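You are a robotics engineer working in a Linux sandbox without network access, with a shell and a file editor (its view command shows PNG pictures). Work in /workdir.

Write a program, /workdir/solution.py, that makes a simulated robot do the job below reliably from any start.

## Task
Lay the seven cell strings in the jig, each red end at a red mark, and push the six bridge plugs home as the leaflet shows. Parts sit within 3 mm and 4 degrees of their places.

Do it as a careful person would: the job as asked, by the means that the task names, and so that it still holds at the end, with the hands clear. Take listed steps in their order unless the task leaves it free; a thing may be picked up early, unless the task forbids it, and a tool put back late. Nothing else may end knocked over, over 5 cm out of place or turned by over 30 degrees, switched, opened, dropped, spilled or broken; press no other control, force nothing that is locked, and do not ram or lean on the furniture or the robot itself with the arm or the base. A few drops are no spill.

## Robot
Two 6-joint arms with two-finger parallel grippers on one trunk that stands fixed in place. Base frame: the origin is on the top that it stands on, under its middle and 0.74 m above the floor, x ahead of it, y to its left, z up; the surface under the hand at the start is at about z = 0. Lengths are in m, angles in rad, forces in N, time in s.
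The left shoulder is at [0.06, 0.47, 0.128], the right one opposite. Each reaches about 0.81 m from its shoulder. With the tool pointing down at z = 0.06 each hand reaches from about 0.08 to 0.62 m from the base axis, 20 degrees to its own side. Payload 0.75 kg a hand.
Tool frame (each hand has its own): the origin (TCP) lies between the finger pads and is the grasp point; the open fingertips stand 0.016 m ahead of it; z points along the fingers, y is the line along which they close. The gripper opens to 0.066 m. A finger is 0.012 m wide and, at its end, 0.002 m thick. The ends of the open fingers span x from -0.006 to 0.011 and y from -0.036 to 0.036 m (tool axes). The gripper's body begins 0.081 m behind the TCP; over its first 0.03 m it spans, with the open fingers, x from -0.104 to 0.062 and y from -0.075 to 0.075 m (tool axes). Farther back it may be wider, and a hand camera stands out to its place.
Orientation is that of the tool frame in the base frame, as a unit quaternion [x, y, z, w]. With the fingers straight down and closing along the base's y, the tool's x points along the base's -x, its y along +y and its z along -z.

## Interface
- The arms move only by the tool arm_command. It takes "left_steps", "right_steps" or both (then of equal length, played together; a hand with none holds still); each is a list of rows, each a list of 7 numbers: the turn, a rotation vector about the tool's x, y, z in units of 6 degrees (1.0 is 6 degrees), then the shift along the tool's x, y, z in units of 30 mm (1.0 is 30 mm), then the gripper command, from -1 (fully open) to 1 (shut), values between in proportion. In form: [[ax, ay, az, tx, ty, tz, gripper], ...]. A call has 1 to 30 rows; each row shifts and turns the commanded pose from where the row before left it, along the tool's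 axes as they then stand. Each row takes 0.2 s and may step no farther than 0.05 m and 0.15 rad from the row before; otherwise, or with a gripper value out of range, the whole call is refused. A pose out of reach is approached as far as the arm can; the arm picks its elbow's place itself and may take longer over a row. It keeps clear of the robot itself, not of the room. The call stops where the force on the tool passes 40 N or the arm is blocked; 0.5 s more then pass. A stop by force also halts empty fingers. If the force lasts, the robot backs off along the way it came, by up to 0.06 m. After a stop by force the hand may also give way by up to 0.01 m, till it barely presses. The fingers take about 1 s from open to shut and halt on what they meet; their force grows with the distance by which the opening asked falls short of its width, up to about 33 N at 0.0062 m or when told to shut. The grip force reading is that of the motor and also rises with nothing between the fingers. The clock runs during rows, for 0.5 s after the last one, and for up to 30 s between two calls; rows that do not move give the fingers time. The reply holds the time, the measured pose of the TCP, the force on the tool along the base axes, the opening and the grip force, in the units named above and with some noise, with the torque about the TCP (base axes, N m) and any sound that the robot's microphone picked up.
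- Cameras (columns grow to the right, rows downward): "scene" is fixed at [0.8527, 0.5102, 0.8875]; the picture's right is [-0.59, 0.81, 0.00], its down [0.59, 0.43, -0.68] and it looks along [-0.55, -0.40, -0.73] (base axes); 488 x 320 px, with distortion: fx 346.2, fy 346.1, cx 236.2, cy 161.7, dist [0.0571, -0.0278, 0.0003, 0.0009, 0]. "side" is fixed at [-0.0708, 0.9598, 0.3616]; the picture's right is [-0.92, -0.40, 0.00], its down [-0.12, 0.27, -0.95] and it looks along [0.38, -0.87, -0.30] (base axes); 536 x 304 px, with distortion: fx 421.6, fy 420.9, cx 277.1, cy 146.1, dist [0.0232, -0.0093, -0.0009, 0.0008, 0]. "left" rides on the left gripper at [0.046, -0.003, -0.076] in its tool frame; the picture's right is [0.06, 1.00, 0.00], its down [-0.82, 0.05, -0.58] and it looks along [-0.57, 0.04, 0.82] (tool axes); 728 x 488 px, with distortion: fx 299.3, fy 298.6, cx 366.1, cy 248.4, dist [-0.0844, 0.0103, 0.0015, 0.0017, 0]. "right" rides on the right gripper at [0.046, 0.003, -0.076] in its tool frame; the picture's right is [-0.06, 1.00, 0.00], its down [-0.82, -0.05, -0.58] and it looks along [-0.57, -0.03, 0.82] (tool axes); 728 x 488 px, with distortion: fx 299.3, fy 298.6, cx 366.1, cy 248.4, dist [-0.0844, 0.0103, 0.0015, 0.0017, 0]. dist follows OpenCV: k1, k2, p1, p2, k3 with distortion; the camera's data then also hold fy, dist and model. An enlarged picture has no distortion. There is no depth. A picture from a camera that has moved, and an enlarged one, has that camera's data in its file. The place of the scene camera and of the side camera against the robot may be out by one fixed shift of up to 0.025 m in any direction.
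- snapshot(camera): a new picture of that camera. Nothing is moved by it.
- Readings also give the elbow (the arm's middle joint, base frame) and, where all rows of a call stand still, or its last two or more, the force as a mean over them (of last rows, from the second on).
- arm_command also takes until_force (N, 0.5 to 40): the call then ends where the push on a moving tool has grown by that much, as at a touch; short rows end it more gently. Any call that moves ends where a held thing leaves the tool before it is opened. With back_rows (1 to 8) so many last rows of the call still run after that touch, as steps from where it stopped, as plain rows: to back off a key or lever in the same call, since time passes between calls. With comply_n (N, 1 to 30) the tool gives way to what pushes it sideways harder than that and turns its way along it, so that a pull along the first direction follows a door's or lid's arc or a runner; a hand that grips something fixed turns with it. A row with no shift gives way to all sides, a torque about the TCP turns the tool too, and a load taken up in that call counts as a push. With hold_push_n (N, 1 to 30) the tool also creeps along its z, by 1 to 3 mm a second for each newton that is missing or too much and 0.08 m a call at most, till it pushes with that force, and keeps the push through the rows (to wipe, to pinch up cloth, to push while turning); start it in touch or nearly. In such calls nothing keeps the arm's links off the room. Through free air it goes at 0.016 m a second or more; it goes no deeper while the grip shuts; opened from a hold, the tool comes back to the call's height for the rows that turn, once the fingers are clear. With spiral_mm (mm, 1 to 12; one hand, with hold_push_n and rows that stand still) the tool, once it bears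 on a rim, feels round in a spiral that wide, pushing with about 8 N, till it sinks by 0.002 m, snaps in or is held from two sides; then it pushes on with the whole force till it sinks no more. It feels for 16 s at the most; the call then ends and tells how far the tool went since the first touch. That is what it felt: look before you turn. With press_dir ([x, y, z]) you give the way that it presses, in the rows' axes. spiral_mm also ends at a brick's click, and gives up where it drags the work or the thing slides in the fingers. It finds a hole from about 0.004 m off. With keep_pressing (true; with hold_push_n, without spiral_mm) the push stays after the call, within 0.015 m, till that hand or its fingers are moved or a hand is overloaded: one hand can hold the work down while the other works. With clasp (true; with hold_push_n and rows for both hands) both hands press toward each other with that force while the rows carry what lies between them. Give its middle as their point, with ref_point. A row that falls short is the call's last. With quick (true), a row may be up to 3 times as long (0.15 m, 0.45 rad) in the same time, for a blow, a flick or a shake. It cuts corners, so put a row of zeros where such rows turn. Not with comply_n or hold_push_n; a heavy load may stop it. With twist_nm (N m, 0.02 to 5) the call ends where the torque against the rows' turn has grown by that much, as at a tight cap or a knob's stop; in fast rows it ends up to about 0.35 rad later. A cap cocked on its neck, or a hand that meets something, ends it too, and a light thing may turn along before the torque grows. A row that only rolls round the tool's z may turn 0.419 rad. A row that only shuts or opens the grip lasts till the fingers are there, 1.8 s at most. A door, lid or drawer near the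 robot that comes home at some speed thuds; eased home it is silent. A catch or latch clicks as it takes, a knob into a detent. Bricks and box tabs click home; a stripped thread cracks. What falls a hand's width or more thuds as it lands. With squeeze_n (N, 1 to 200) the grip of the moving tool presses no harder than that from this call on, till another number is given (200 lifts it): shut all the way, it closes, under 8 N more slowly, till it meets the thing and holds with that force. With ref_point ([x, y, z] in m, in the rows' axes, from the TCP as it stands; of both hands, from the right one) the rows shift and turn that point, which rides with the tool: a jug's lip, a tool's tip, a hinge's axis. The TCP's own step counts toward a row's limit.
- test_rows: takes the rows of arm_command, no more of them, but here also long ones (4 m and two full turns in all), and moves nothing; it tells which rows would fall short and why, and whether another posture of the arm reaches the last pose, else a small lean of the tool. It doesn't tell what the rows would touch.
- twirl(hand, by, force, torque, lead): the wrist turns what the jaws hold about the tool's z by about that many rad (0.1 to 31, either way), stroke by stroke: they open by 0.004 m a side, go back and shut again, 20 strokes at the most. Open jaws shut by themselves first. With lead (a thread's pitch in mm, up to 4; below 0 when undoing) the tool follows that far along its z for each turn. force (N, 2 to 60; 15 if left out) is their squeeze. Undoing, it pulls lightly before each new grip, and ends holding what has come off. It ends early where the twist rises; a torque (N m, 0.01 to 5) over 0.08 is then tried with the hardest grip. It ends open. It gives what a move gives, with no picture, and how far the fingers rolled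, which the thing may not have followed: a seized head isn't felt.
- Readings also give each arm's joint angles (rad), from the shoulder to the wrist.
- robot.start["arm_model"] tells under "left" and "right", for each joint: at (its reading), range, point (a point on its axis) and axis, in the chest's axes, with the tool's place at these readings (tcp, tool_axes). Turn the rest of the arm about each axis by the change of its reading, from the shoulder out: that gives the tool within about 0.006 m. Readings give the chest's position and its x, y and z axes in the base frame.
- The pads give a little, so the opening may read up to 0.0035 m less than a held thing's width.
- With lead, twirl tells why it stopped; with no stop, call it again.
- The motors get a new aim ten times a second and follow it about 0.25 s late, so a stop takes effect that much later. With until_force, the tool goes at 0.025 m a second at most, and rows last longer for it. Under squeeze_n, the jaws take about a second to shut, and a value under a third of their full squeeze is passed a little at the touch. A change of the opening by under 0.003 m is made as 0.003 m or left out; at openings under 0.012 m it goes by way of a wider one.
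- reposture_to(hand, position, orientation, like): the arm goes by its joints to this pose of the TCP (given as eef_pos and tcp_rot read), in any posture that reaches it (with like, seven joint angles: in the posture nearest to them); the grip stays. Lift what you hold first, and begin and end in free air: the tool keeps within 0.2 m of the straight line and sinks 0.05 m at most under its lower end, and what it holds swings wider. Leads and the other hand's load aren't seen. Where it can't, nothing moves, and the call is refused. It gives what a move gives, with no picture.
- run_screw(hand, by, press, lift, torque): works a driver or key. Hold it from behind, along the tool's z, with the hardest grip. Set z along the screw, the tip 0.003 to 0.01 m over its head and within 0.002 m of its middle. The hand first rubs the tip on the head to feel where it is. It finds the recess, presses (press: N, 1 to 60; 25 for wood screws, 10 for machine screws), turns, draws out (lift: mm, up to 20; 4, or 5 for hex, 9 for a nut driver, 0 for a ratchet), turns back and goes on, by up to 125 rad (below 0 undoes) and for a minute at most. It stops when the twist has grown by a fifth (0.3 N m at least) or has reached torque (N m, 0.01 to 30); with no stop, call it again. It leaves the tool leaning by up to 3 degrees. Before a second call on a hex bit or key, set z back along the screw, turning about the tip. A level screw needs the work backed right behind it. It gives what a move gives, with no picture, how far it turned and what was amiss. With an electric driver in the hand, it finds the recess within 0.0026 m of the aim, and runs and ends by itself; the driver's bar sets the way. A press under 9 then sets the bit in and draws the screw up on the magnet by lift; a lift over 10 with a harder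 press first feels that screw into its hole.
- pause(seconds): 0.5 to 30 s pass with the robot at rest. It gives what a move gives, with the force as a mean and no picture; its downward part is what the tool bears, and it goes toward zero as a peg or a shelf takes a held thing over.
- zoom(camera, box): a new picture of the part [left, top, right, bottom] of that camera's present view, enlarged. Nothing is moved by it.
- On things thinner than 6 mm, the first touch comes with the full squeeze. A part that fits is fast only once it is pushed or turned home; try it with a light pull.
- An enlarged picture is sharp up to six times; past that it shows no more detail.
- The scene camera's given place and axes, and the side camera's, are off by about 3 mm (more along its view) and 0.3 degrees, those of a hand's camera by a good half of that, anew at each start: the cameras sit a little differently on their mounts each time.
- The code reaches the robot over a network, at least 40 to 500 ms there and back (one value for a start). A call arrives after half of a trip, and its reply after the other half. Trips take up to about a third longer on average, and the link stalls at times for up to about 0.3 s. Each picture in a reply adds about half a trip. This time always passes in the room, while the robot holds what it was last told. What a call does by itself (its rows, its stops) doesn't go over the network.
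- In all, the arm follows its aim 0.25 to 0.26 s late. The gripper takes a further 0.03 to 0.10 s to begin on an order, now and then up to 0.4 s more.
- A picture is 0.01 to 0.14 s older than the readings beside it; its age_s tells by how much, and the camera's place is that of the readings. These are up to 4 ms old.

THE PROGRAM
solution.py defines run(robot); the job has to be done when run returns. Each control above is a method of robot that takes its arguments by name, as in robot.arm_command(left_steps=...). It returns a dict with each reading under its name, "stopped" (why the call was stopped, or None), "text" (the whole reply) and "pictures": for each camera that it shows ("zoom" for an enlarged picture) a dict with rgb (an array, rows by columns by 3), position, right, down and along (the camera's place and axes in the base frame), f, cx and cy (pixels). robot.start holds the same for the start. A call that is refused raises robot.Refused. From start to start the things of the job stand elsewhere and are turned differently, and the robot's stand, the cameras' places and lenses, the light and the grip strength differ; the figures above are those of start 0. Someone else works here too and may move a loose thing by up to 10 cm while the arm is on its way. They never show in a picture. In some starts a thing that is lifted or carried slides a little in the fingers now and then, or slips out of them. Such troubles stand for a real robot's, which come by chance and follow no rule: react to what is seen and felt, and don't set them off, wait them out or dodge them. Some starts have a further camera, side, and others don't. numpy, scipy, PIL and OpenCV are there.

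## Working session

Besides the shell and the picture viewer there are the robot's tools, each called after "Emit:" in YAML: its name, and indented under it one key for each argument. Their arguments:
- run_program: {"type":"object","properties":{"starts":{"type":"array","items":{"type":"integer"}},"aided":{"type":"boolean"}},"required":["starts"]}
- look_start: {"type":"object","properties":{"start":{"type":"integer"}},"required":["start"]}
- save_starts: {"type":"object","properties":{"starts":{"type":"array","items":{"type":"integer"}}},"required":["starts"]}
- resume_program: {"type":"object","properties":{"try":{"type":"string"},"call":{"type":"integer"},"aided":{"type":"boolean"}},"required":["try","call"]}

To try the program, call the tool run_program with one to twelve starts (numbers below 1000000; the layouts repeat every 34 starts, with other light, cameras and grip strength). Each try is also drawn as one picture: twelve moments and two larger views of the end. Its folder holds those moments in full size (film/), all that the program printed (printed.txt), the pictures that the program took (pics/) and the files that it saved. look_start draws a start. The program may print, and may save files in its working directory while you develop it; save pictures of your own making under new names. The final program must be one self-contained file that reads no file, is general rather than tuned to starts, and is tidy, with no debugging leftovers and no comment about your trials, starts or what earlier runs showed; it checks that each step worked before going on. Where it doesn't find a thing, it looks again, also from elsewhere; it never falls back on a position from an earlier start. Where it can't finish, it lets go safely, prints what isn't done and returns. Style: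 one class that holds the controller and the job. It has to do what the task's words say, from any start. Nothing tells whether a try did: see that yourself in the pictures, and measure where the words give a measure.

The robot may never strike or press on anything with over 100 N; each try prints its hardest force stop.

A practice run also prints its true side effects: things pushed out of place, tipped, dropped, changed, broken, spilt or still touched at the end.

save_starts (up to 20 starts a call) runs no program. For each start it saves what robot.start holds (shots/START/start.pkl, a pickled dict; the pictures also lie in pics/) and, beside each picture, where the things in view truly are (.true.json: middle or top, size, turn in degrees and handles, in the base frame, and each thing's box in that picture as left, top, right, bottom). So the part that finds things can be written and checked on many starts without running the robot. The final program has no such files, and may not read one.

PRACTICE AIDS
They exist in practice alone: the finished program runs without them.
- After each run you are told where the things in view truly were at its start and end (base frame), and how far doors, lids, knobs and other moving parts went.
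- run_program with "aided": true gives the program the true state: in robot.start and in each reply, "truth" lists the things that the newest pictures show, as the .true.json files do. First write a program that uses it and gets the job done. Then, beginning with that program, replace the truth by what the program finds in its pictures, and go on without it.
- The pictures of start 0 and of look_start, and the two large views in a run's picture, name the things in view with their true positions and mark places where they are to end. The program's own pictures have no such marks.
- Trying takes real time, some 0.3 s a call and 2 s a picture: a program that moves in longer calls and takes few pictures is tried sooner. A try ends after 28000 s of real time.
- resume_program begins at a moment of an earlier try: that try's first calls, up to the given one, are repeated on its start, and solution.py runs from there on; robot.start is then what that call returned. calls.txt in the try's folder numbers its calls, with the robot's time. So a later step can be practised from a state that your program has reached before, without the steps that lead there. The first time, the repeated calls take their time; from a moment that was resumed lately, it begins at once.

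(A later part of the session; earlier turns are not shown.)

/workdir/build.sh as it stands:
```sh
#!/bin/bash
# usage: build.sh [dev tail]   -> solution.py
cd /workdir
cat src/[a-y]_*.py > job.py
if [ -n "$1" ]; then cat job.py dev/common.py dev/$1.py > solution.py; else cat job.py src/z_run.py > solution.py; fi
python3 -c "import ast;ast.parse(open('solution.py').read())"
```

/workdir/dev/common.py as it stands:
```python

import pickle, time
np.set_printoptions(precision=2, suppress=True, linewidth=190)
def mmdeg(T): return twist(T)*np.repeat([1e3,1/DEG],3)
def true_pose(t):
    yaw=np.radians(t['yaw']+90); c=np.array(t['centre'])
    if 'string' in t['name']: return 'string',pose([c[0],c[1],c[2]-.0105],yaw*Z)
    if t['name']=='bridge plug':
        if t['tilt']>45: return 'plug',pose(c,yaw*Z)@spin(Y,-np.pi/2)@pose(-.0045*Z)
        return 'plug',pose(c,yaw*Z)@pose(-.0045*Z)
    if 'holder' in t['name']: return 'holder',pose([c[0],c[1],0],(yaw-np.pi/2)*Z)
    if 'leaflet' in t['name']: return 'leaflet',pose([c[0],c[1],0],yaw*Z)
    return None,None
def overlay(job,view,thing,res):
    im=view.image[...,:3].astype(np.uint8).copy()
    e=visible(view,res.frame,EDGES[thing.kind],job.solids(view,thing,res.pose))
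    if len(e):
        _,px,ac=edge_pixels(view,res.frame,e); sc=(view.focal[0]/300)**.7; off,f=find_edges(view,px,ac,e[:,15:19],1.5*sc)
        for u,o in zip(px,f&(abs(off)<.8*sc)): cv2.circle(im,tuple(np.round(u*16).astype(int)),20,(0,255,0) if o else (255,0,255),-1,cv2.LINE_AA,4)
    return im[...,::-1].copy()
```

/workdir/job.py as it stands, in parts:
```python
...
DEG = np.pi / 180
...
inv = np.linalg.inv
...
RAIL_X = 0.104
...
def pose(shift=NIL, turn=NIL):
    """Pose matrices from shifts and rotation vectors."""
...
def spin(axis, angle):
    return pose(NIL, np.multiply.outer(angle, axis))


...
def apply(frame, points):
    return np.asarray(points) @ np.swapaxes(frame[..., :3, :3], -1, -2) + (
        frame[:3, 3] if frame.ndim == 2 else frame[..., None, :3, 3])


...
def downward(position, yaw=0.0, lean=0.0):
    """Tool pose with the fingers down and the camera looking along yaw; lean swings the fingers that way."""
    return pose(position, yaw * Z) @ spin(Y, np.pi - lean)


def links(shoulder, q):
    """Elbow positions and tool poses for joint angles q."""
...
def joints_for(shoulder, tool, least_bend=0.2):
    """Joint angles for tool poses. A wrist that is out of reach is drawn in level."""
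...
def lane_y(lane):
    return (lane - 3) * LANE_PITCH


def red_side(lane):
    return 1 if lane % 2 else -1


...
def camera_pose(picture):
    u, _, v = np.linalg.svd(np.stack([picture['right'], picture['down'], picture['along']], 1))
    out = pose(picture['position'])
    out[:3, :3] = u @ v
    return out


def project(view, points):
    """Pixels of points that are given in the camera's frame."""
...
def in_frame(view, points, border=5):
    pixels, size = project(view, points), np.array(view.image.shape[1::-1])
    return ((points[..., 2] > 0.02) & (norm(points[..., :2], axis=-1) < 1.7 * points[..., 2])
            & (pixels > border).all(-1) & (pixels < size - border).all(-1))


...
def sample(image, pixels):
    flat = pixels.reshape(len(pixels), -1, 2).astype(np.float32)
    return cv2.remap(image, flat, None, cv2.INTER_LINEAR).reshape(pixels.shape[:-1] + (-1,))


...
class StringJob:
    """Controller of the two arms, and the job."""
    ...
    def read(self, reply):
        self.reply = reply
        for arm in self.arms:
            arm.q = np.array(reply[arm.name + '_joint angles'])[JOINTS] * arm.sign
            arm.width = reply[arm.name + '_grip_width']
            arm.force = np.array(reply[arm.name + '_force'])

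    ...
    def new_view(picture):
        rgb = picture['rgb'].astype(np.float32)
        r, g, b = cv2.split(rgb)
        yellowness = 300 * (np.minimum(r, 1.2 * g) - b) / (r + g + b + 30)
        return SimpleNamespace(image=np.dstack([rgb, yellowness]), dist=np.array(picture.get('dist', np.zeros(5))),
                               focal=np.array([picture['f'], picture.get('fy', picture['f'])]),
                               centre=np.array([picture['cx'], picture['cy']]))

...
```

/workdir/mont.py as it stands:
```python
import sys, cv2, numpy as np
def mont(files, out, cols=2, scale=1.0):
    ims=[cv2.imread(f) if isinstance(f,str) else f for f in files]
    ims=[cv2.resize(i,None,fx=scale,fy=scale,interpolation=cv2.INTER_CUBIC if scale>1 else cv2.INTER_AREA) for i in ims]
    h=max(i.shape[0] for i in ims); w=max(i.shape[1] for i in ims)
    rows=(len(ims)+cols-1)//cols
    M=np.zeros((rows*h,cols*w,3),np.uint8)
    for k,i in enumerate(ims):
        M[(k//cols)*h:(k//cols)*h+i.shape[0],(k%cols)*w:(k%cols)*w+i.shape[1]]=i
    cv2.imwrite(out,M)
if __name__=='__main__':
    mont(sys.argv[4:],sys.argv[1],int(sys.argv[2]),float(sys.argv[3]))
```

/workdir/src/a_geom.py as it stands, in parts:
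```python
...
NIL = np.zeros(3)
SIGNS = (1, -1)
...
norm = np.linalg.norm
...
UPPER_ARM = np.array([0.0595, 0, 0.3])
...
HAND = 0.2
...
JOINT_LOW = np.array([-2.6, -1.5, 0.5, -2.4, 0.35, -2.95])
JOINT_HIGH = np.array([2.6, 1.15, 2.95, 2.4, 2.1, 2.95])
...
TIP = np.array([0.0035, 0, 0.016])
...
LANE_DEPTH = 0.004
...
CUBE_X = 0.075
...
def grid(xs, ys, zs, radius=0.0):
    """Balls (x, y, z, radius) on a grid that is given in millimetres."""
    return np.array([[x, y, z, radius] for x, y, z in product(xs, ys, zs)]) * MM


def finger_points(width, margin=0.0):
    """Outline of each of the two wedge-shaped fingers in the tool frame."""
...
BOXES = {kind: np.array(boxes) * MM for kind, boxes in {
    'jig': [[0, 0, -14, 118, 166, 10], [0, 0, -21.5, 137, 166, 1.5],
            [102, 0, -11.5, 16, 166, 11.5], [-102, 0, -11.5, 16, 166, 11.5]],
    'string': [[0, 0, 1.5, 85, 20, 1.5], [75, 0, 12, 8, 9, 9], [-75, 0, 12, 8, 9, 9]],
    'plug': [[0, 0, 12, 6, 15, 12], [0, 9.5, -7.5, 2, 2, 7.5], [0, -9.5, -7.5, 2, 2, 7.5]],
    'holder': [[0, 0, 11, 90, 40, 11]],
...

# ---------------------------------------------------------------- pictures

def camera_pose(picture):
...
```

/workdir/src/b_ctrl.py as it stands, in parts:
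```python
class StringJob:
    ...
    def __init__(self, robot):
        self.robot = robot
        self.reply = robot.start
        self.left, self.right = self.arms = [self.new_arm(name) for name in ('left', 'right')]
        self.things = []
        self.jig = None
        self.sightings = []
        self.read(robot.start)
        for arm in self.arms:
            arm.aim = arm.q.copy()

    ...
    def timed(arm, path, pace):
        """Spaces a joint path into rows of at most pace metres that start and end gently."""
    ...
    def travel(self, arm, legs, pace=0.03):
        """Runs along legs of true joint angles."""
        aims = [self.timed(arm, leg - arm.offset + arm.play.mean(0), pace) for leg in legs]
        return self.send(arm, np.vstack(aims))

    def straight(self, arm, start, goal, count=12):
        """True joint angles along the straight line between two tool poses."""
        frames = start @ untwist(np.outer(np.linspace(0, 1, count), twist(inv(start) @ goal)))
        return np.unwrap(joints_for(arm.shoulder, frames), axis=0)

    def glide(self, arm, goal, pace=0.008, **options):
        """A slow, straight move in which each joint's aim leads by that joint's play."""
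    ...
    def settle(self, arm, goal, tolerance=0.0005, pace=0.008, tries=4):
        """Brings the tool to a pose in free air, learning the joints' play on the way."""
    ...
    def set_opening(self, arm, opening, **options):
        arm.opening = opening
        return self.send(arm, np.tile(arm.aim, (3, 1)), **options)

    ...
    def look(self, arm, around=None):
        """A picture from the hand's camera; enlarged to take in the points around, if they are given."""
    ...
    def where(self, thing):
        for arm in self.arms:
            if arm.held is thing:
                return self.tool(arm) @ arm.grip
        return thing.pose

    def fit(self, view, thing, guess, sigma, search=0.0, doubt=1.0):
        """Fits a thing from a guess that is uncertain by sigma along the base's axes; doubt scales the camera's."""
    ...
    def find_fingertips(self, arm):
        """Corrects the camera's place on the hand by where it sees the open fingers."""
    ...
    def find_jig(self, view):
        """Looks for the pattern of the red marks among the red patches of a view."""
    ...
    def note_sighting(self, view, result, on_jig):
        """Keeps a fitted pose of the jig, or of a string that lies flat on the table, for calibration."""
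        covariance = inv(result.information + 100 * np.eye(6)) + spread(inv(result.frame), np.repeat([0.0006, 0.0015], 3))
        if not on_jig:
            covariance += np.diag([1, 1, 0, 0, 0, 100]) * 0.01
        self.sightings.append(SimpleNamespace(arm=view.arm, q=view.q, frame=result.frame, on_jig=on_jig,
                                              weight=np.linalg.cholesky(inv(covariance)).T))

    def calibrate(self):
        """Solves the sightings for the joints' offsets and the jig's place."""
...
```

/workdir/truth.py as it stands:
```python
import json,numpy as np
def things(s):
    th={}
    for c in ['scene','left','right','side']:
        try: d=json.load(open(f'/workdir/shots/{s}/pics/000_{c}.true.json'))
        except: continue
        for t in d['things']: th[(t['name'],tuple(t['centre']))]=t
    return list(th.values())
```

View /workdir/v/a.png

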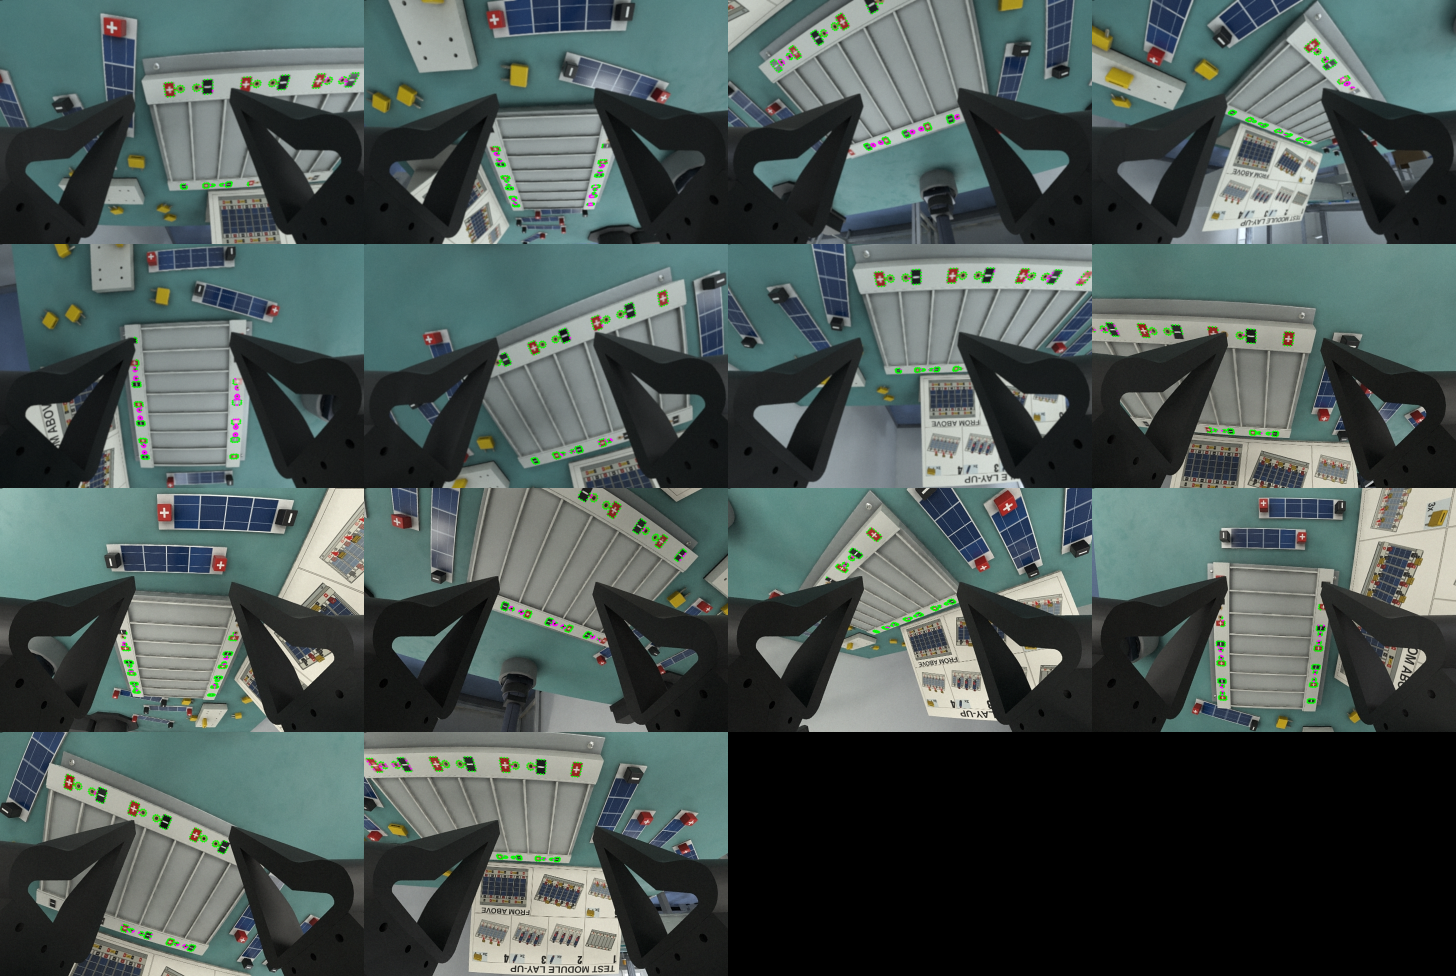

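```bash
cd /workdir && cat runs/008_start0/calls.txt | sed -n 15,22p | cut -c1-250; ls runs/008_start0/film; python3 -c "
import pickle,numpy as np,cv2
from mont import mont
L=[]
for s in (0,2,4,5,10,13,14,15,16,17,18,19,20,21,22,23):
  P=pickle.load(open(f'shots/{s}/start.pkl','rb'))['pictures']
  print(s,P['scene']['position'],'side' in P and P['side']['position'])
  if 'side' in P: L.append(cv2.resize(P['side']['rgb'][...,::-1].copy(),(536,304)))
mont(L[:9],'v/a.png',3,1)
"
```

```text
15 29.8 s arm_command
16 29.9 s snapshot
17 32.5 s arm_command
18 32.6 s snapshot
19 35.7 s arm_command
20 39.1 s arm_command
21 39.2 s snapshot
22 39.4 s snapshot
00_0s.png
01_5s.png
02_12s.png
03_21s.png
04_30s.png
05_36s.png
06_36s.png
07_43s.png
08_51s.png
09_56s.png
10_65s.png
11_68s.png
0 [0.8527 0.5102 0.8875] [-0.0708  0.9598  0.3616]
2 [-0.1888  0.506   0.8796] [0.4205 0.0262 1.5382]
4 [ 1.2205 -0.5088  1.0194] [ 0.0216 -0.1277  1.1488]
5 [ 1.1402 -0.2855  0.7494] [-0.0561  0.131   1.4759]
10 [-0.559   0.8505  0.8275] [ 0.1201 -0.0097  1.1783]
13 [-0.6472  1.0051  1.2342] [ 0.5591 -0.156   1.4963]
14 [-0.2099  0.6015  1.2706] [ 0.5754 -0.1627  1.1715]
15 [-0.2825  0.9475  1.4611] [ 0.5754 -0.2804  1.136 ]
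16 [0.9347 0.1974 0.9196] [0.0082 0.1383 1.1016]
17 [ 0.0113 -0.4871  0.9547] [0.6939 0.2497 1.4398]
18 [1.3949 0.2043 1.028 ] [0.0527 0.1663 1.1128]
19 [ 1.0406 -0.1655  0.9455] [ 0.064  -0.2949  1.1164]
20 [1.0861 0.4791 1.169 ] [-0.215   0.7211  1.1679]
21 [ 1.0137 -0.4212  0.7848] [-0.2091  0.6973  0.7853]
22 [0.8747 0.7128 1.2227] [-0.1155  0.085   1.478 ]
23 [-0.4567  0.7226  0.9864] [0.0223 0.1562 1.1109]
```

View /workdir/runs/008_start0/film.png

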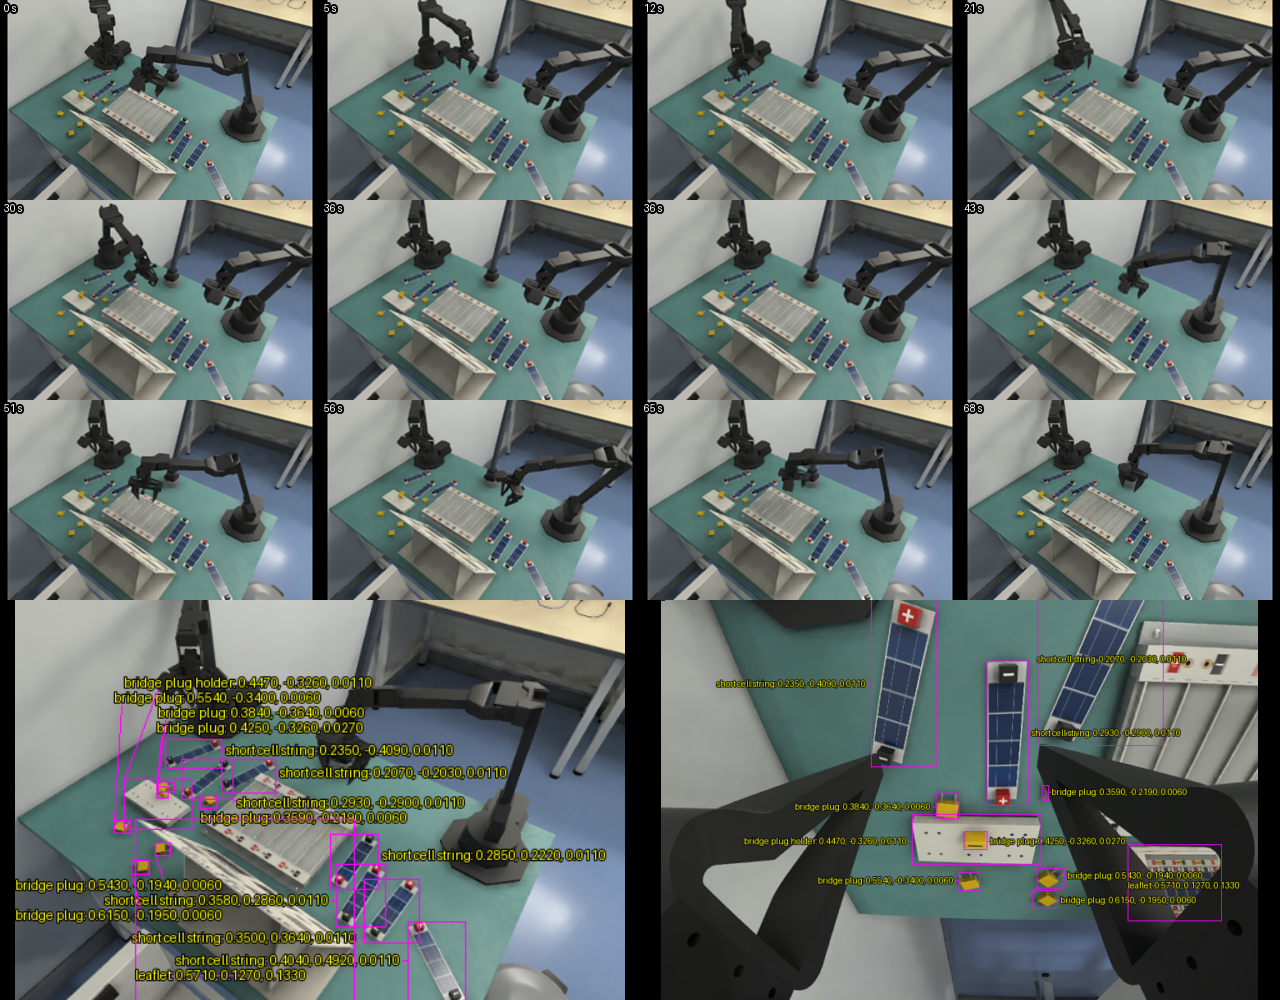

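View /workdir/v/a.png

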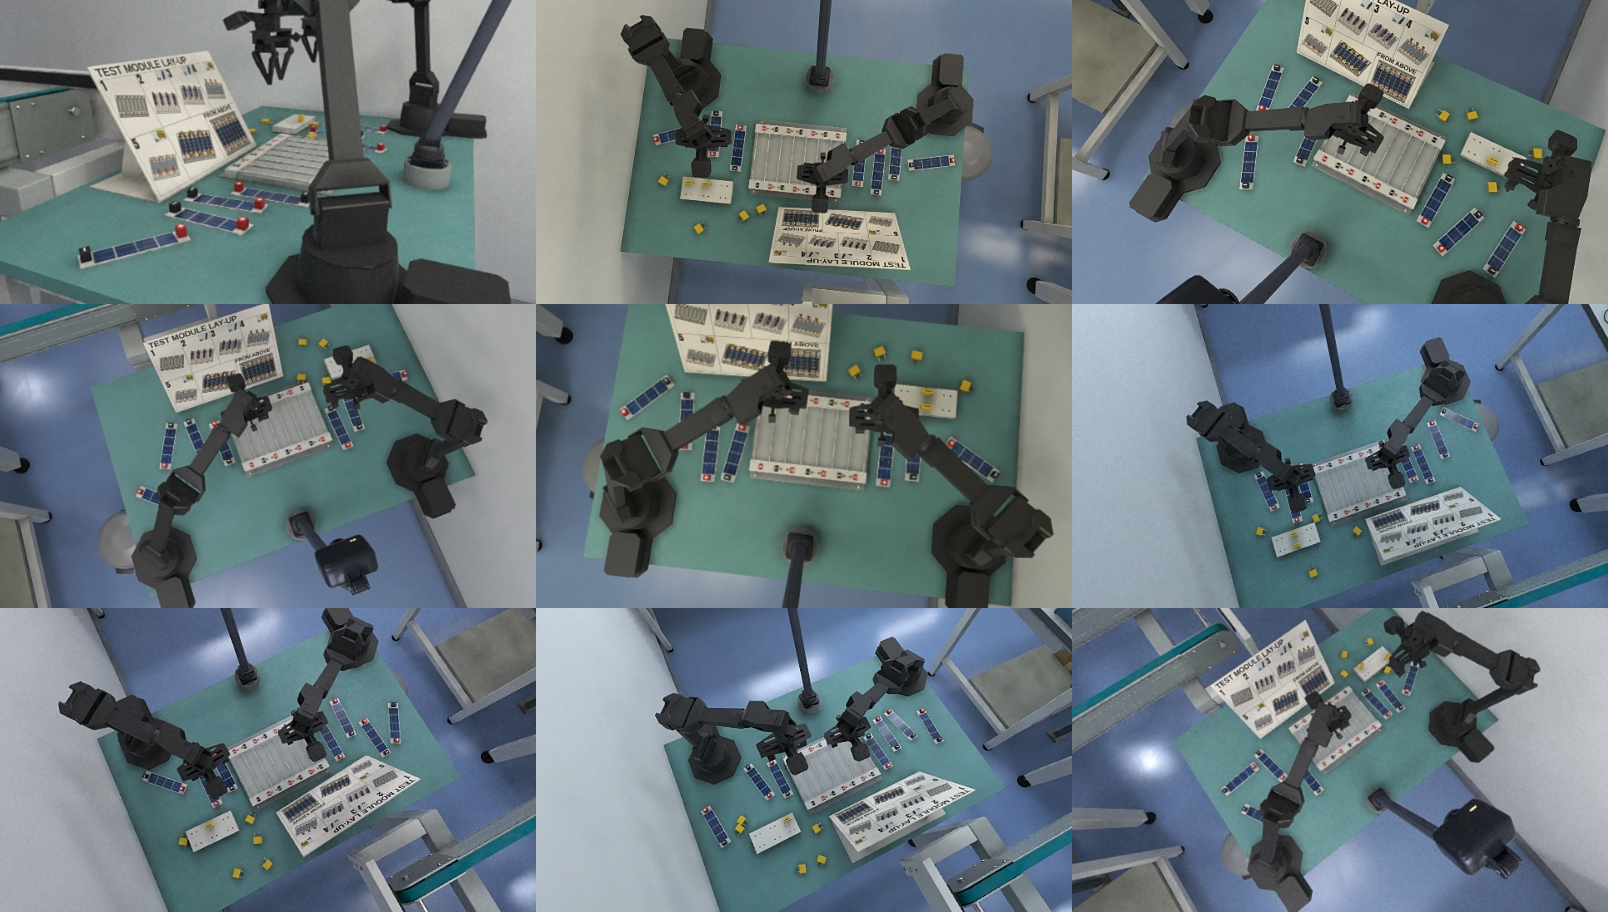

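```bash
cd /workdir && cat > t_wall.py <<'EOF'
from job import *
exec(open('dev/common.py').read())
from truth import things
from mont import mont
def teal(im):
    r,g,b=cv2.split(im)[:3]; return ((g-r)/(r+g+b+30)>.06)&(g>b*.9)
ims=[]
xs=np.arange(-.3,.95,.002); ys=np.arange(-.85,.85,.002)
G=np.stack(np.meshgrid(xs,ys,[0.],indexing='ij'),-1)[:,:,0]
for s in range(34):
    P=pickle.load(open(f'shots/{s}/start.pkl','rb'))['pictures']; out=[]
    for c in('scene',):
        v=StringJob.new_view(P[c]); v.pose=camera_pose(P[c]); Pc=apply(inv(v.pose),G)
        im=sample(v.image,project(v,Pc)); m=teal(im)&in_frame(v,Pc,1); m=ndimage.binary_opening(m,iterations=3)
        l,n=ndimage.label(m); sz=np.bincount(l.ravel()); sz[0]=0; m=np.isin(l,np.flatnonzero(sz>2500))
        # right edge
        e=np.array([(xs[i],ys[np.argmax(m[i])]) for i in range(len(xs)) if m[i].any() and .15<xs[i]<.6])
        best=None
        for a in np.radians(np.arange(-10,10.1,.5)):
            d=e[:,1]-np.tan(a)*(e[:,0]-.06)
            for d0 in np.arange(-.8,-.5,.002):
                k=(abs(d-d0)<.003).sum()
                if best is None or k>best[0]: best=(k,a,d0)
        # jig by template of red marks
        imj=sample(v.image,project(v,apply(inv(v.pose),G+[0,0,.023]))); r,g,b=cv2.split(imj)[:3]; red=np.clip((r-np.maximum(g,b))/(r+g+b+30),0,.15)*(g<1.35*b+8); red=cv2.GaussianBlur(red.astype(np.float32),(0,0),1.5)
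        marks=np.array([[red_side(l)*RAIL_X,lane_y(l),0] for l in range(7)]); bj=None
        for a in np.radians(np.arange(-10,10.1,.5)):
            mk=np.round(apply(spin(Z,a),marks)[:,:2]/.002).astype(int); sc=sum(np.sqrt(np.roll(red,(-i,-j),(0,1))) for i,j in mk)[250:380,350:500]
            k=np.unravel_index(sc.argmax(),sc.shape)
            if bj is None or sc[k]>bj[0]: bj=(sc[k],a,xs[250+k[0]],ys[350+k[1]])
        T={t['name']:t for t in things(s)}; J=pose([bj[2],bj[3],0],bj[1]*Z); w=apply(inv(J),[[.3,best[2]+np.tan(best[1])*.24,0]])[0]
        print(s,'wall n',best[0],'ang %.1f y %.3f'%(best[1]/DEG,best[2]),'| jig %.2f %.1f %.3f %.3f'%(bj[0],bj[1]/DEG,bj[2],bj[3]),'| wall in jig %.3f'%w[1],'leaflet',np.round(apply(inv(J),[T['leaflet']['centre']])[0,:2],3).tolist(),round(T['leaflet']['yaw']+90-bj[1]/DEG,1))
EOF
python3 t_wall.py; python3 -c "
from job import *
np.set_printoptions(precision=3,suppress=True)
S=np.array([.06,-.47,.128]);q=joints_for(S,downward([.22,-.36,.22]));print(q,links(S,q)[0], S+(spin(Z,q[0])@spin(Y,q[1]))[:3,:3]@[0,0,.3])"
```

```text
0 wall n 222 ang 0.0 y -0.580 | jig 2.27 0.5 0.302 0.008 | wall in jig -0.588 leaflet [0.27, 0.117] -1.5
1 wall n 149 ang 0.0 y -0.604 | jig 2.35 -0.5 0.304 -0.010 | wall in jig -0.594 leaflet [0.264, 0.195] 1.5
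2 wall n 206 ang 0.0 y -0.622 | jig 2.12 0.5 0.326 -0.032 | wall in jig -0.590 leaflet [0.245, 0.145] 2.5
3 wall n 217 ang 0.0 y -0.600 | jig 2.04 -0.5 0.330 -0.002 | wall in jig -0.598 leaflet [0.301, 0.158] 0.5
4 wall n 222 ang 0.0 y -0.656 | jig 2.26 0.5 0.358 -0.058 | wall in jig -0.597 leaflet [0.275, 0.194] -2.5
5 wall n 225 ang -0.5 y -0.628 | jig 2.14 -0.5 0.364 -0.036 | wall in jig -0.595 leaflet [0.272, 0.11] 0.5
6 wall n 225 ang 0.0 y -0.640 | jig 2.42 0.5 0.382 -0.044 | wall in jig -0.595 leaflet [0.244, 0.108] -0.5
7 wall n 225 ang -0.5 y -0.600 | jig 1.79 -0.5 0.380 -0.004 | wall in jig -0.599 leaflet [0.231, 0.156] 6.5
8 wall n 225 ang 0.0 y -0.650 | jig 2.32 0.5 0.350 -0.058 | wall in jig -0.592 leaflet [0.271, 0.08] 2.5
9 wall n 225 ang -0.5 y -0.640 | jig 2.21 -0.5 0.374 -0.050 | wall in jig -0.593 leaflet [0.254, 0.156] 0.5
10 wall n 153 ang 0.0 y -0.570 | jig 2.16 0.5 0.312 0.020 | wall in jig -0.590 leaflet [0.256, 0.171] 2.5
11 wall n 225 ang 0.5 y -0.618 | jig 1.31 -1.5 0.282 -0.110 | wall in jig -0.505 leaflet [0.288, 0.213] -1.5
12 wall n 207 ang 0.0 y -0.626 | jig 2.54 0.5 0.372 -0.036 | wall in jig -0.589 leaflet [0.259, 0.124] -2.5
13 wall n 173 ang -0.5 y -0.636 | jig 1.03 -0.5 0.366 -0.046 | wall in jig -0.593 leaflet [0.244, 0.184] -0.5
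14 wall n 153 ang 0.0 y -0.638 | jig 1.34 0.5 0.380 -0.046 | wall in jig -0.591 leaflet [0.238, 0.113] 3.5
15 wall n 163 ang 0.5 y -0.642 | jig 1.45 0.5 0.296 -0.044 | wall in jig -0.596 leaflet [0.287, 0.103] -0.5
16 wall n 207 ang 0.0 y -0.634 | jig 2.39 -0.5 0.340 -0.040 | wall in jig -0.594 leaflet [0.284, 0.079] 2.5
17 wall n 39 ang -5.0 y -0.614 | jig 1.68 0.5 0.360 -0.060 | wall in jig -0.574 leaflet [0.275, 0.138] -0.5
18 wall n 225 ang 0.0 y -0.658 | jig 1.12 0.5 0.386 -0.064 | wall in jig -0.593 leaflet [0.233, 0.131] -2.5
19 wall n 225 ang 0.0 y -0.634 | jig 2.44 0.5 0.372 -0.038 | wall in jig -0.595 leaflet [0.266, 0.108] -0.5
20 wall n 213 ang -0.5 y -0.616 | jig 2.54 0.5 0.356 -0.028 | wall in jig -0.590 leaflet [0.261, 0.101] 0.5
21 wall n 225 ang -0.5 y -0.594 | jig 1.84 -0.5 0.324 -0.004 | wall in jig -0.592 leaflet [0.246, 0.223] 2.5
22 wall n 156 ang -0.5 y -0.554 | jig 2.12 1.0 0.318 0.026 | wall in jig -0.582 leaflet [0.265, 0.079] 1.0
23 wall n 208 ang 0.0 y -0.644 | jig 1.89 1.5 0.348 -0.050 | wall in jig -0.593 leaflet [0.266, 0.144] 1.5
24 wall n 216 ang 0.0 y -0.578 | jig 2.11 0.5 0.316 0.016 | wall in jig -0.594 leaflet [0.253, 0.128] 3.5
25 wall n 159 ang -0.5 y -0.650 | jig 1.60 0.5 0.342 -0.056 | wall in jig -0.596 leaflet [0.283, 0.231] -3.5
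26 wall n 225 ang -0.5 y -0.646 | jig 1.90 0.5 0.338 -0.050 | wall in jig -0.598 leaflet [0.293, 0.152] 0.5
27 wall n 203 ang 0.0 y -0.650 | jig 2.09 -0.5 0.248 -0.060 | wall in jig -0.590 leaflet [0.271, 0.103] 5.5
28 wall n 225 ang -0.5 y -0.608 | jig 2.09 -0.5 0.304 -0.016 | wall in jig -0.594 leaflet [0.26, 0.128] 2.5
29 wall n 95 ang -0.5 y -0.642 | jig 2.10 -0.5 0.382 -0.052 | wall in jig -0.593 leaflet [0.251, 0.117] -0.5
30 wall n 225 ang -0.5 y -0.600 | jig 1.75 -0.5 0.300 -0.006 | wall in jig -0.596 leaflet [0.27, 0.094] 5.5
31 wall n 225 ang 0.0 y -0.640 | jig 2.04 -0.5 0.350 -0.044 | wall in jig -0.596 leaflet [0.281, 0.099] -0.5
32 wall n 225 ang 0.0 y -0.630 | jig 2.08 0.5 0.358 -0.032 | wall in jig -0.597 leaflet [0.277, 0.076] -0.5
33 wall n 221 ang -0.5 y -0.660 | jig 2.04 -0.5 0.340 -0.060 | wall in jig -0.602 leaflet [0.287, 0.095] 0.5
[ 0.602 -0.549  2.103 -0.     1.588  0.602] [-0.027 -0.53   0.415] [-0.069 -0.559  0.384]
```

```bash
cd /workdir && python3 - <<'EOF'
s=open('src/a_geom.py').read()
s=s.replace('''# ---------------------------------------------------------------- pictures
''','''# Balls on the gripper's body (bar, camera, housing, wrist) and on the things that it carries.
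HAND_BALLS = np.concatenate([
    grid((-22, 0, 22), range(-66, 67, 22), (-92, -110), 15),
    grid((36, 54), (-13, 13), (-80, -98), 12),
    grid(range(-94, -30, 20), (-13, 13), (-103, -122), 14),
    grid((0,), (0,), (-135, -165, -200), 45)])
CARRIED_BALLS = {
    'string': np.r_[grid(range(-84, 85, 12), (-19, 0, 19), (1,), 1), grid((-75, 75), (0,), (12,), 11)],
    'plug': np.r_[grid((-4, 4), (-13, 0, 13), (2, 12, 22), 2), grid((0,), (-9.5, 9.5), (-7, -13), 2)]}


def box_distance(points, frame, half):
    beyond = abs((points - frame[:3, 3]) @ frame[:3, :3]) - half
    return norm(np.maximum(beyond, 0), axis=-1) + np.minimum(beyond.max(-1), 0)


def ball_clearance(centres, radii, boxes, most=0.03):
    """For each set of balls, the least gap to the boxes (frame, half size), as far as it is under most."""
    middle = centres.mean(1)
    extent = (norm(centres - middle[:, None], axis=2) + radii).max(1)
    gap = np.full(len(centres), most)
    for frame, half in boxes:
        near = np.flatnonzero(box_distance(middle, frame, half) - extent < gap)
        if len(near):
            gap[near] = np.minimum(gap[near], (box_distance(centres[near], frame, half) - radii).min(1))
    return gap


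# ---------------------------------------------------------------- pictures
''')
open('src/a_geom.py','w').write(s)
s=open('src/b_ctrl.py').read()
s=s.replace('''        self.sightings = []
''','''        self.sightings = []
        self.leaflet = None
        self.wall = self.right.shoulder[1] - 0.1
''')
open('src/b_ctrl.py','w').write(s)
EOF
cat > src/c_plan.py <<'EOF'
    # ------------------------------------------------------------ planning

    def obstacles(self, arm, skip=(), both_free=False):
        """Boxes (frame, half size) that the arm has to keep clear of; the table is not among them."""
        other = self.left if arm is self.right else self.right
        boxes = [(pose([0.3, self.wall - 0.5, 0.5]), np.array([1, 0.5, 1])),
                 (pose(), np.array([0.045, 0.045, 0.05])),
                 (spin(Y, -0.2) @ pose([0, 0, 0.3]), np.array([0.035, 0.03, 0.3]))]
        for each in self.arms:
            boxes += [(pose(each.shoulder * [1, 1, 0], turn * Z), np.array(half))
                      for turn in (0, np.pi / 4) for half in ([0.075, 0.075, 0.02], [0.05, 0.05, 0.17])]
        if not both_free:
            elbow, tool = links(other.shoulder, other.q + other.offset)
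            boxes.append((tool @ pose([-0.02, 0, -0.1]), np.array([0.09, 0.08, 0.12])))
            boxes += [(pose(p), np.full(3, 0.04)) for p in np.linspace(elbow, apply(tool, -HAND * Z), 5)]
        if self.leaflet is not None:
            frame, half_width = self.leaflet
            slope = frame @ pose(NIL, 0.46 * Y)
            boxes += [(slope @ pose([0.03, 0, 0.148]), np.array([0.032, half_width, 0.15])),
                      (frame @ pose([0.14, 0, 0.05]), np.array([0.06, half_width, 0.05]))]
        for thing in self.things:
            if thing is not arm.held and not any(thing is s for s in skip):
                boxes += [(self.where(thing) @ pose(box[:3]), box[3:]) for box in BOXES[thing.kind]]
        return boxes

    def clearance(self, arm, q, boxes, opening=None, load=None, floor=0.0):
        """The least gap round the arm at true joint angles q; load is what it carries, as (kind, grip)."""
        elbow, tool = links(arm.shoulder, q)
        table = [(pose([0.3, 0, floor - 0.5]), np.array([2, 2, 0.5]))]
        fingers = np.concatenate(finger_points(arm.opening if opening is None else opening))
        gap = np.minimum(ball_clearance(apply(tool, fingers), 0.0, boxes + table),
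                         ball_clearance(apply(tool, HAND_BALLS[:, :3]), HAND_BALLS[:, 3], boxes + table))
        corner = arm.shoulder + (spin(Z, q[:, 0]) @ spin(Y, q[:, 1]))[:, :3, 2] * UPPER_ARM[2]
        limbs = np.concatenate([corner[None], np.linspace(elbow, tool[:, :3, 3] - HAND * tool[:, :3, 2], 6)])
        gap = np.minimum(gap, ball_clearance(limbs.swapaxes(0, 1), 0.05, boxes))
        if load:
            balls = CARRIED_BALLS[load[0]]
            gap = np.minimum(gap, ball_clearance(apply(tool @ load[1], balls[:, :3]), balls[:, 3], boxes + table))
        return gap

    @staticmethod
    def reach(arm, tool):
        """True joint angles for tool poses, and whether each is well within the arm's range."""
        q = joints_for(arm.shoulder, tool)
        return q, ((q > JOINT_LOW) & (q < JOINT_HIGH)).all(-1)

    def routes(self, arm, start, goal):
        """Ways between two sets of true joint angles, each as legs: up, across and down; the lowest first."""
        ends = links(arm.shoulder, np.array([start, goal]))[1]
        part = np.linspace(0, 1, 25)[:, None]
        swung = links(arm.shoulder, start + part * (goal - start))[1]
        flat = ends[0, :3, 3] + part * (ends[1, :3, 3] - ends[0, :3, 3])
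        bowed = flat + np.sin(np.pi * part) * [0.06, 0, 0]
        for height, track in product((0, 0.075, 0.1, 0.13, 0.17, 0.22, 0.28), (flat, swung[:, :3, 3], bowed)):
            across = swung.copy()
            across[:, :2, 3] = track[:, :2]
            across[:, 2, 3] = np.maximum(flat[:, 2], height)
            legs = [self.straight(arm, ends[0], across[0], 8), joints_for(arm.shoulder, across),
                    self.straight(arm, across[-1], ends[1], 8)]
            path = np.vstack(legs)
            if abs(np.diff(path, axis=0)).max() < 0.6 and ((path > JOINT_LOW - 0.3) & (path < JOINT_HIGH + 0.08)).all():
                yield [leg for leg in legs if abs(leg[-1] - leg[0]).max() > 0.002]

    def go(self, arm, goal, pace=0.03):
        """Moves through free air to a tool pose. Tells whether it got there."""
        boxes = self.obstacles(arm)
        load = (arm.held.kind, arm.grip) if arm.held else None
        best, best_slack = None, -0.012
        for legs in self.routes(arm, arm.q + arm.offset, joints_for(arm.shoulder, goal)):
            if not legs:
                return True
            path = np.vstack([self.timed(arm, leg, 0.012) for leg in legs])
            gap = self.clearance(arm, path, boxes, load=load)
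            steps = np.r_[0, np.cumsum(abs(np.diff(path, axis=0)).max(1))]
            wanted = np.minimum(0.014, np.minimum(gap[0] + 0.04 * steps, gap[-1] + 0.04 * (steps[-1] - steps)) - 0.002)
            slack = (gap - wanted).min()
            if slack > best_slack:
                best, best_slack = legs, slack
            if slack >= 0:
                break
        return best is not None and not self.travel(arm, best, pace)

    def park(self, arm):
        return self.go(arm, downward([0.33, arm.side * 0.43, 0.19]))

EOF
cat >> dev/common.py <<'EOF'
def quick_start(j,robot):
    "calibration as in the real job, things from the truth"
    tr={}
    for t in robot.start['truth']: tr[(t['name'],tuple(t['centre']))]=t
    for t in tr.values():
        k,T=true_pose(t)
        if k=='leaflet': j.leaflet=(T@pose([-.0965,0,0]),.21)
        elif k: j.things.append(SimpleNamespace(kind=k,pose=T))
    for a,o in ((j.left,j.right),(j.right,j.left)):
        print(j.park(o),j.go(a,downward([.19,a.side*.05,.2])),j.find_fingertips(a))
        v=j.look(a); r=j.find_jig(v)
        if j.jig is None: j.jig=SimpleNamespace(kind='jig',pose=r.pose); j.things.append(j.jig)
        j.note_sighting(v,r,True); j.calibrate(); s=a.side
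        for p,yaw,lean in (([-.13,s*.12,.09],0,0),([-.1,s*.2,.13],-s*45,25),([0,s*.24,.12],-s*90,0),([.02,s*.08,.15],-s*160,0),([-.12,s*.04,.12],s*20,-15)):
            ok=j.go(a,downward(apply(j.jig.pose,p),yaw*DEG,lean*DEG)); v=j.look(a); r=j.fit(v,j.jig,j.jig.pose,np.full(6,1e-4),.015,4)
            if r.share>.5: j.note_sighting(v,r,True); j.calibrate()
            if not ok: print('no way',p,j.reply['stopped'])
    j.wall=j.jig.pose[1,3]-.595
    print('jig',mmdeg(j.jig.pose),[a.offset/DEG for a in j.arms])
    pickle.dump(j.__dict__|dict(robot=None,reply=None),open('state.pkl','wb'))
def near(j,kind,xy): return min((t for t in j.things if t.kind==kind),key=lambda t:norm(t.pose[:2,3]-xy))
def corners(kind,T,m=.006):
    return np.concatenate([apply(T,b[:3]+(b[3:]+m)*np.array(list(product(SIGNS,repeat=3)))) for b in BOXES[kind]])
EOF
cat > dev/e2.py <<'EOF'
def run(robot):
    j=StringJob(robot); quick_start(j,robot); a=j.right; n=[0]
    def shot(v,*pairs):
        im=None
        for t,r in pairs:
            o=overlay(j,v,t,r); im=o if im is None else np.where((o!=v.image[...,2::-1]).any(2)[...,None],o,im)
        n[0]+=1; cv2.imwrite(f's{n[0]}.png',im)
    def rep(tag,G): print(tag,'miss',mmdeg(inv(G)@j.tool(a)),'F',a.force,'w',a.width,j.reply['right_grip_force'],'lead',1e3*(a.aim-a.q),j.reply['stopped'])
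    for xy,lane,e in (((.207,-.203),0,1),((.293,-.29),1,-1)):
        t=near(j,'string',xy); truth=t.pose.copy()
        g=downward([e*CUBE_X,0,.007],np.pi*(e>0))@pose(-TIP)
        j.set_opening(a,.04); print('go',j.go(a,pose(.035*Z)@t.pose@g))
        v=j.look(a); r=j.fit(v,t,t.pose,[.004,.004,.0003,.003,.003,.03],.008); shot(v,(t,r)); print(r.share,r.count,mmdeg(inv(truth)@r.pose)); t.pose=r.pose
        G=t.pose@g; j.settle(a,pose(.02*Z)@G,.001); rep('above',pose(.02*Z)@G); j.settle(a,G); rep('down',G)
        j.set_opening(a,0); rep('shut',G); a.held=t; a.grip=inv(j.tool(a))@t.pose
        j.glide(a,pose(.04*Z)@G,.015); rep('up',pose(.04*Z)@G)
        v=j.look(a); r=j.fit(v,t,j.where(t),[.002]*3+[.03]*3,.005); shot(v,(t,r)); print('in hand',r.share,r.count,mmdeg(inv(j.where(t))@r.pose)); a.grip=inv(j.tool(a))@r.pose
        slot=pose([0,lane_y(lane),-LANE_DEPTH],np.pi*Z*(red_side(lane)<0))
        print('go',j.go(a,pose(.03*Z)@j.jig.pose@slot@inv(a.grip))); J=j.jig.pose
        for h in(.012,.008):
            G=pose(h*Z)@J@slot@inv(a.grip); j.settle(a,G); rep('over',G)
            v=j.look(a); r=j.fit(v,t,j.where(t),[.002]*3+[.03]*3,.003); rj=j.fit(v,j.jig,j.jig.pose,np.full(6,1e-4),.004); shot(v,(t,r),(j.jig,rj))
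            print('in hand',r.share,r.count,mmdeg(inv(j.where(t))@r.pose),'jig',rj.share,rj.count,mmdeg(inv(j.jig.pose)@rj.pose)); a.grip=inv(j.tool(a))@r.pose; J=rj.pose
        for h in(.006,.003,0,-.002):
            G=pose(h*Z)@J@slot@inv(a.grip); j.glide(a,G,.003); rep('low',G)
        j.set_opening(a,.03); t.pose=j.where(t); a.held=None; rep('open',G); j.glide(a,pose(.04*Z)@G,.015)
        v=j.look(a); r=j.fit(v,t,t.pose,[.002]*3+[.03]*3,.003); rj=j.fit(v,j.jig,j.jig.pose,np.full(6,1e-4),.004); shot(v,(t,r),(j.jig,rj))
        print('laid',r.share,mmdeg(inv(rj.pose@slot)@r.pose))
    j.park(a)
EOF
./build.sh e2
```

```text
(no output)
```

Emit:
run_program:
  starts: [0]
  aided: true

```text
start 0: the program ran to its end; ended at 156 s after 95 calls; force stops 0; side effects: none; picture: runs/009_start0/film.png
truly, at the start (base frame, m): short cell string middle [0.404, 0.492, 0.011], turned 143.0 degrees; short cell string middle [0.35, 0.364, 0.011], turned 88.0 degrees; short cell string middle [0.358, 0.286, 0.011], turned 94.0 degrees; short cell string middle [0.285, 0.222, 0.011], turned -88.0 degrees; short cell string middle [0.207, -0.203, 0.011], turned 74.0 degrees; short cell string middle [0.293, -0.29, 0.011], turned -89.0 degrees; short cell string middle [0.235, -0.409, 0.011], turned 70.0 degrees; bridge plug middle [0.359, -0.219, 0.006], turned -102.0 degrees; bridge plug middle [0.543, -0.194, 0.006], turned 47.0 degrees; bridge plug middle [0.425, -0.326, 0.027], turned -91.0 degrees; bridge plug middle [0.615, -0.195, 0.006], turned -132.0 degrees; bridge plug middle [0.384, -0.364, 0.006], turned 81.0 degrees; bridge plug middle [0.554, -0.34, 0.006], turned 109.0 degrees; leaflet middle [0.571, 0.127, 0.133], turned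 -91.0 degrees; bridge plug holder middle [0.447, -0.326, 0.011], turned -91.0 degrees
truly, at the end (base frame, m): short cell string middle [0.404, 0.492, 0.011], turned 143.0 degrees; short cell string middle [0.35, 0.364, 0.011], turned 88.0 degrees; short cell string middle [0.358, 0.286, 0.011], turned 94.0 degrees; short cell string middle [0.285, 0.222, 0.011], turned -88.0 degrees; short cell string middle [0.309, -0.133, 0.029], turned 90.0 degrees; short cell string middle [0.313, -0.088, 0.031], turned -90.0 degrees; short cell string middle [0.235, -0.409, 0.011], turned 70.0 degrees; bridge plug middle [0.359, -0.219, 0.006], turned -102.0 degrees; bridge plug middle [0.543, -0.194, 0.006], turned 47.0 degrees; bridge plug middle [0.425, -0.326, 0.027], turned -91.0 degrees; bridge plug middle [0.615, -0.195, 0.006], turned -132.0 degrees; bridge plug middle [0.384, -0.364, 0.006], turned 81.0 degrees; bridge plug middle [0.554, -0.34, 0.006], turned 109.0 degrees; bridge plug holder middle [0.447, -0.326, 0.011], turned -91.0 degrees; leaflet middle [0.571, 0.127, 0.133], turned -91.0 degrees
3] w 0.0168 32.5 lead [-2.25  7.06  4.95  1.25 -2.81 -0.64] None
low miss [ 0.46  0.39 -1.07  0.07  0.14  0.03] F [-0.7  1.   2.9] w 0.0168 33.1 lead [-2.25  8.27  6.99  1.54 -5.05  0.24] None
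low miss [-0.49  1.34 -1.67 -0.18  0.    0.09] F [0.7 2.1 4.5] w 0.0168 32.9 lead [-1.25  8.55  8.93  1.6  -2.28 -4.32] None
low miss [-0.69  0.78 -1.4  -0.12  0.14  0.16] F [0.7 0.4 3.6] w 0.0168 32.7 lead [ 1.06  8.12  8.51 -0.35 -3.42 -2.4 ] None
open miss [-0.67 -0.33  0.24  0.2   0.15  0.07] F [-0.3 -1.2  3.1] w 0.0299 0.0 lead [ 1.06  5.12  6.51  2.65 -3.42 -2.4 ] None
laid 0.7089552238805971 [-0.23 -0.39 -2.18  0.16  0.41 -0.14]
go True
0.5939849624060151 79 [ 1.31 -3.4  -0.13  0.07  0.28 -0.52]
above miss [-0.13  0.38  0.39 -0.61 -0.13 -0.24] F [2.5 3.4 2. ] w 0.0399 0.1 lead [ 6.29 10.93 -1.54 -8.53 13.73 14.72] None
down miss [-1.59  1.39 -0.98 -0.25 -0.41 -0.19] F [ 2.2  2.6 -2.5] w 0.0399 0.0 lead [-0.86 -3.14  5.39  0.21  6.52  5.96] None
shut miss [-0.9   0.93 -0.54 -0.26 -0.24 -0.01] F [2.7 4.7 0. ] w 0.0168 33.1 lead [ 0.14 -3.14  3.39 -2.79  6.52  5.96] None
up miss [ 0.48 -1.76  2.23  0.23  0.08 -0.04] F [-1.5  0.1 -6.6] w 0.0168 33.3 lead [  2.19  -6.06 -13.07  -0.57   7.98   7.35] None
in hand 0.6413043478260869 59 [-2.03  1.13  1.4  -0.16  0.81 -0.7 ]
go True
over miss [ 0.07 -2.59  5.12  0.47  0.08  0.39] F [ 3.1  6.5 -1.6] w 0.0168 33.5 lead [ 4.72 -9.69  5.13  4.31  3.4   0.23] None
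in hand 0.6413043478260869 59 [ 0.33  0.4   0.16  0.04 -0.01  0.02] jig 0.94 94 [-0.31 -0.27 -0.07  0.12 -0.01  0.05]
over miss [-0.53 -0.82  0.37  0.23 -0.17  0.25] F [ 1.7  2.5 -1.2] w 0.0168 32.7 lead [ 1.69 -3.17  3.93  9.15  0.89 -4.23] None
in hand 0.6630434782608695 61 [-0.23  0.   -0.49  0.2   0.07  0.09] jig 0.9387755102040817 92 [-0.27 -0.23 -0.1   0.14  0.12  0.05]
low miss [-0.02 -1.57 -1.12  0.21 -0.17  0.16] F [-2.5 -7.9 -0.7] w 0.0168 32.9 lead [ 1.33  9.97 -9.48  8.75 -2.66 -2.62] None
low miss [-0.94  0.32 -2.55 -0.1  -0.31  0.16] F [-2.9 -5.3  2.5] w 0.0168 33.8 lead [ 0.96  9.76 -1.55  8.67 -4.77 -2.47] None
low miss [-1.04  1.34 -2.7  -0.25 -0.54 -0.17] F [-0.2 -0.7  4.5] w 0.0168 32.8 lead [-1.4   9.62 12.14 11.6  -1.36 -0.32] None
low miss [-1.36  0.42 -4.16 -0.17 -0.44 -0.02] F [-1.6 -0.9  9.2] w 0.0168 32.9 lead [-0.85 12.9  12.57 10.54 -7.07 -0.22] None
open miss [-0.64 -0.16 -0.39  0.26 -0.13  0.03] F [-0.5 -1.1  1.9] w 0.0299 0.1 lead [-0.85  3.9  12.57  8.54 -7.07 -0.22] None
laid 0.6742424242424242 [ 4.35 -0.    0.31  0.06 -2.11  0.27]
```

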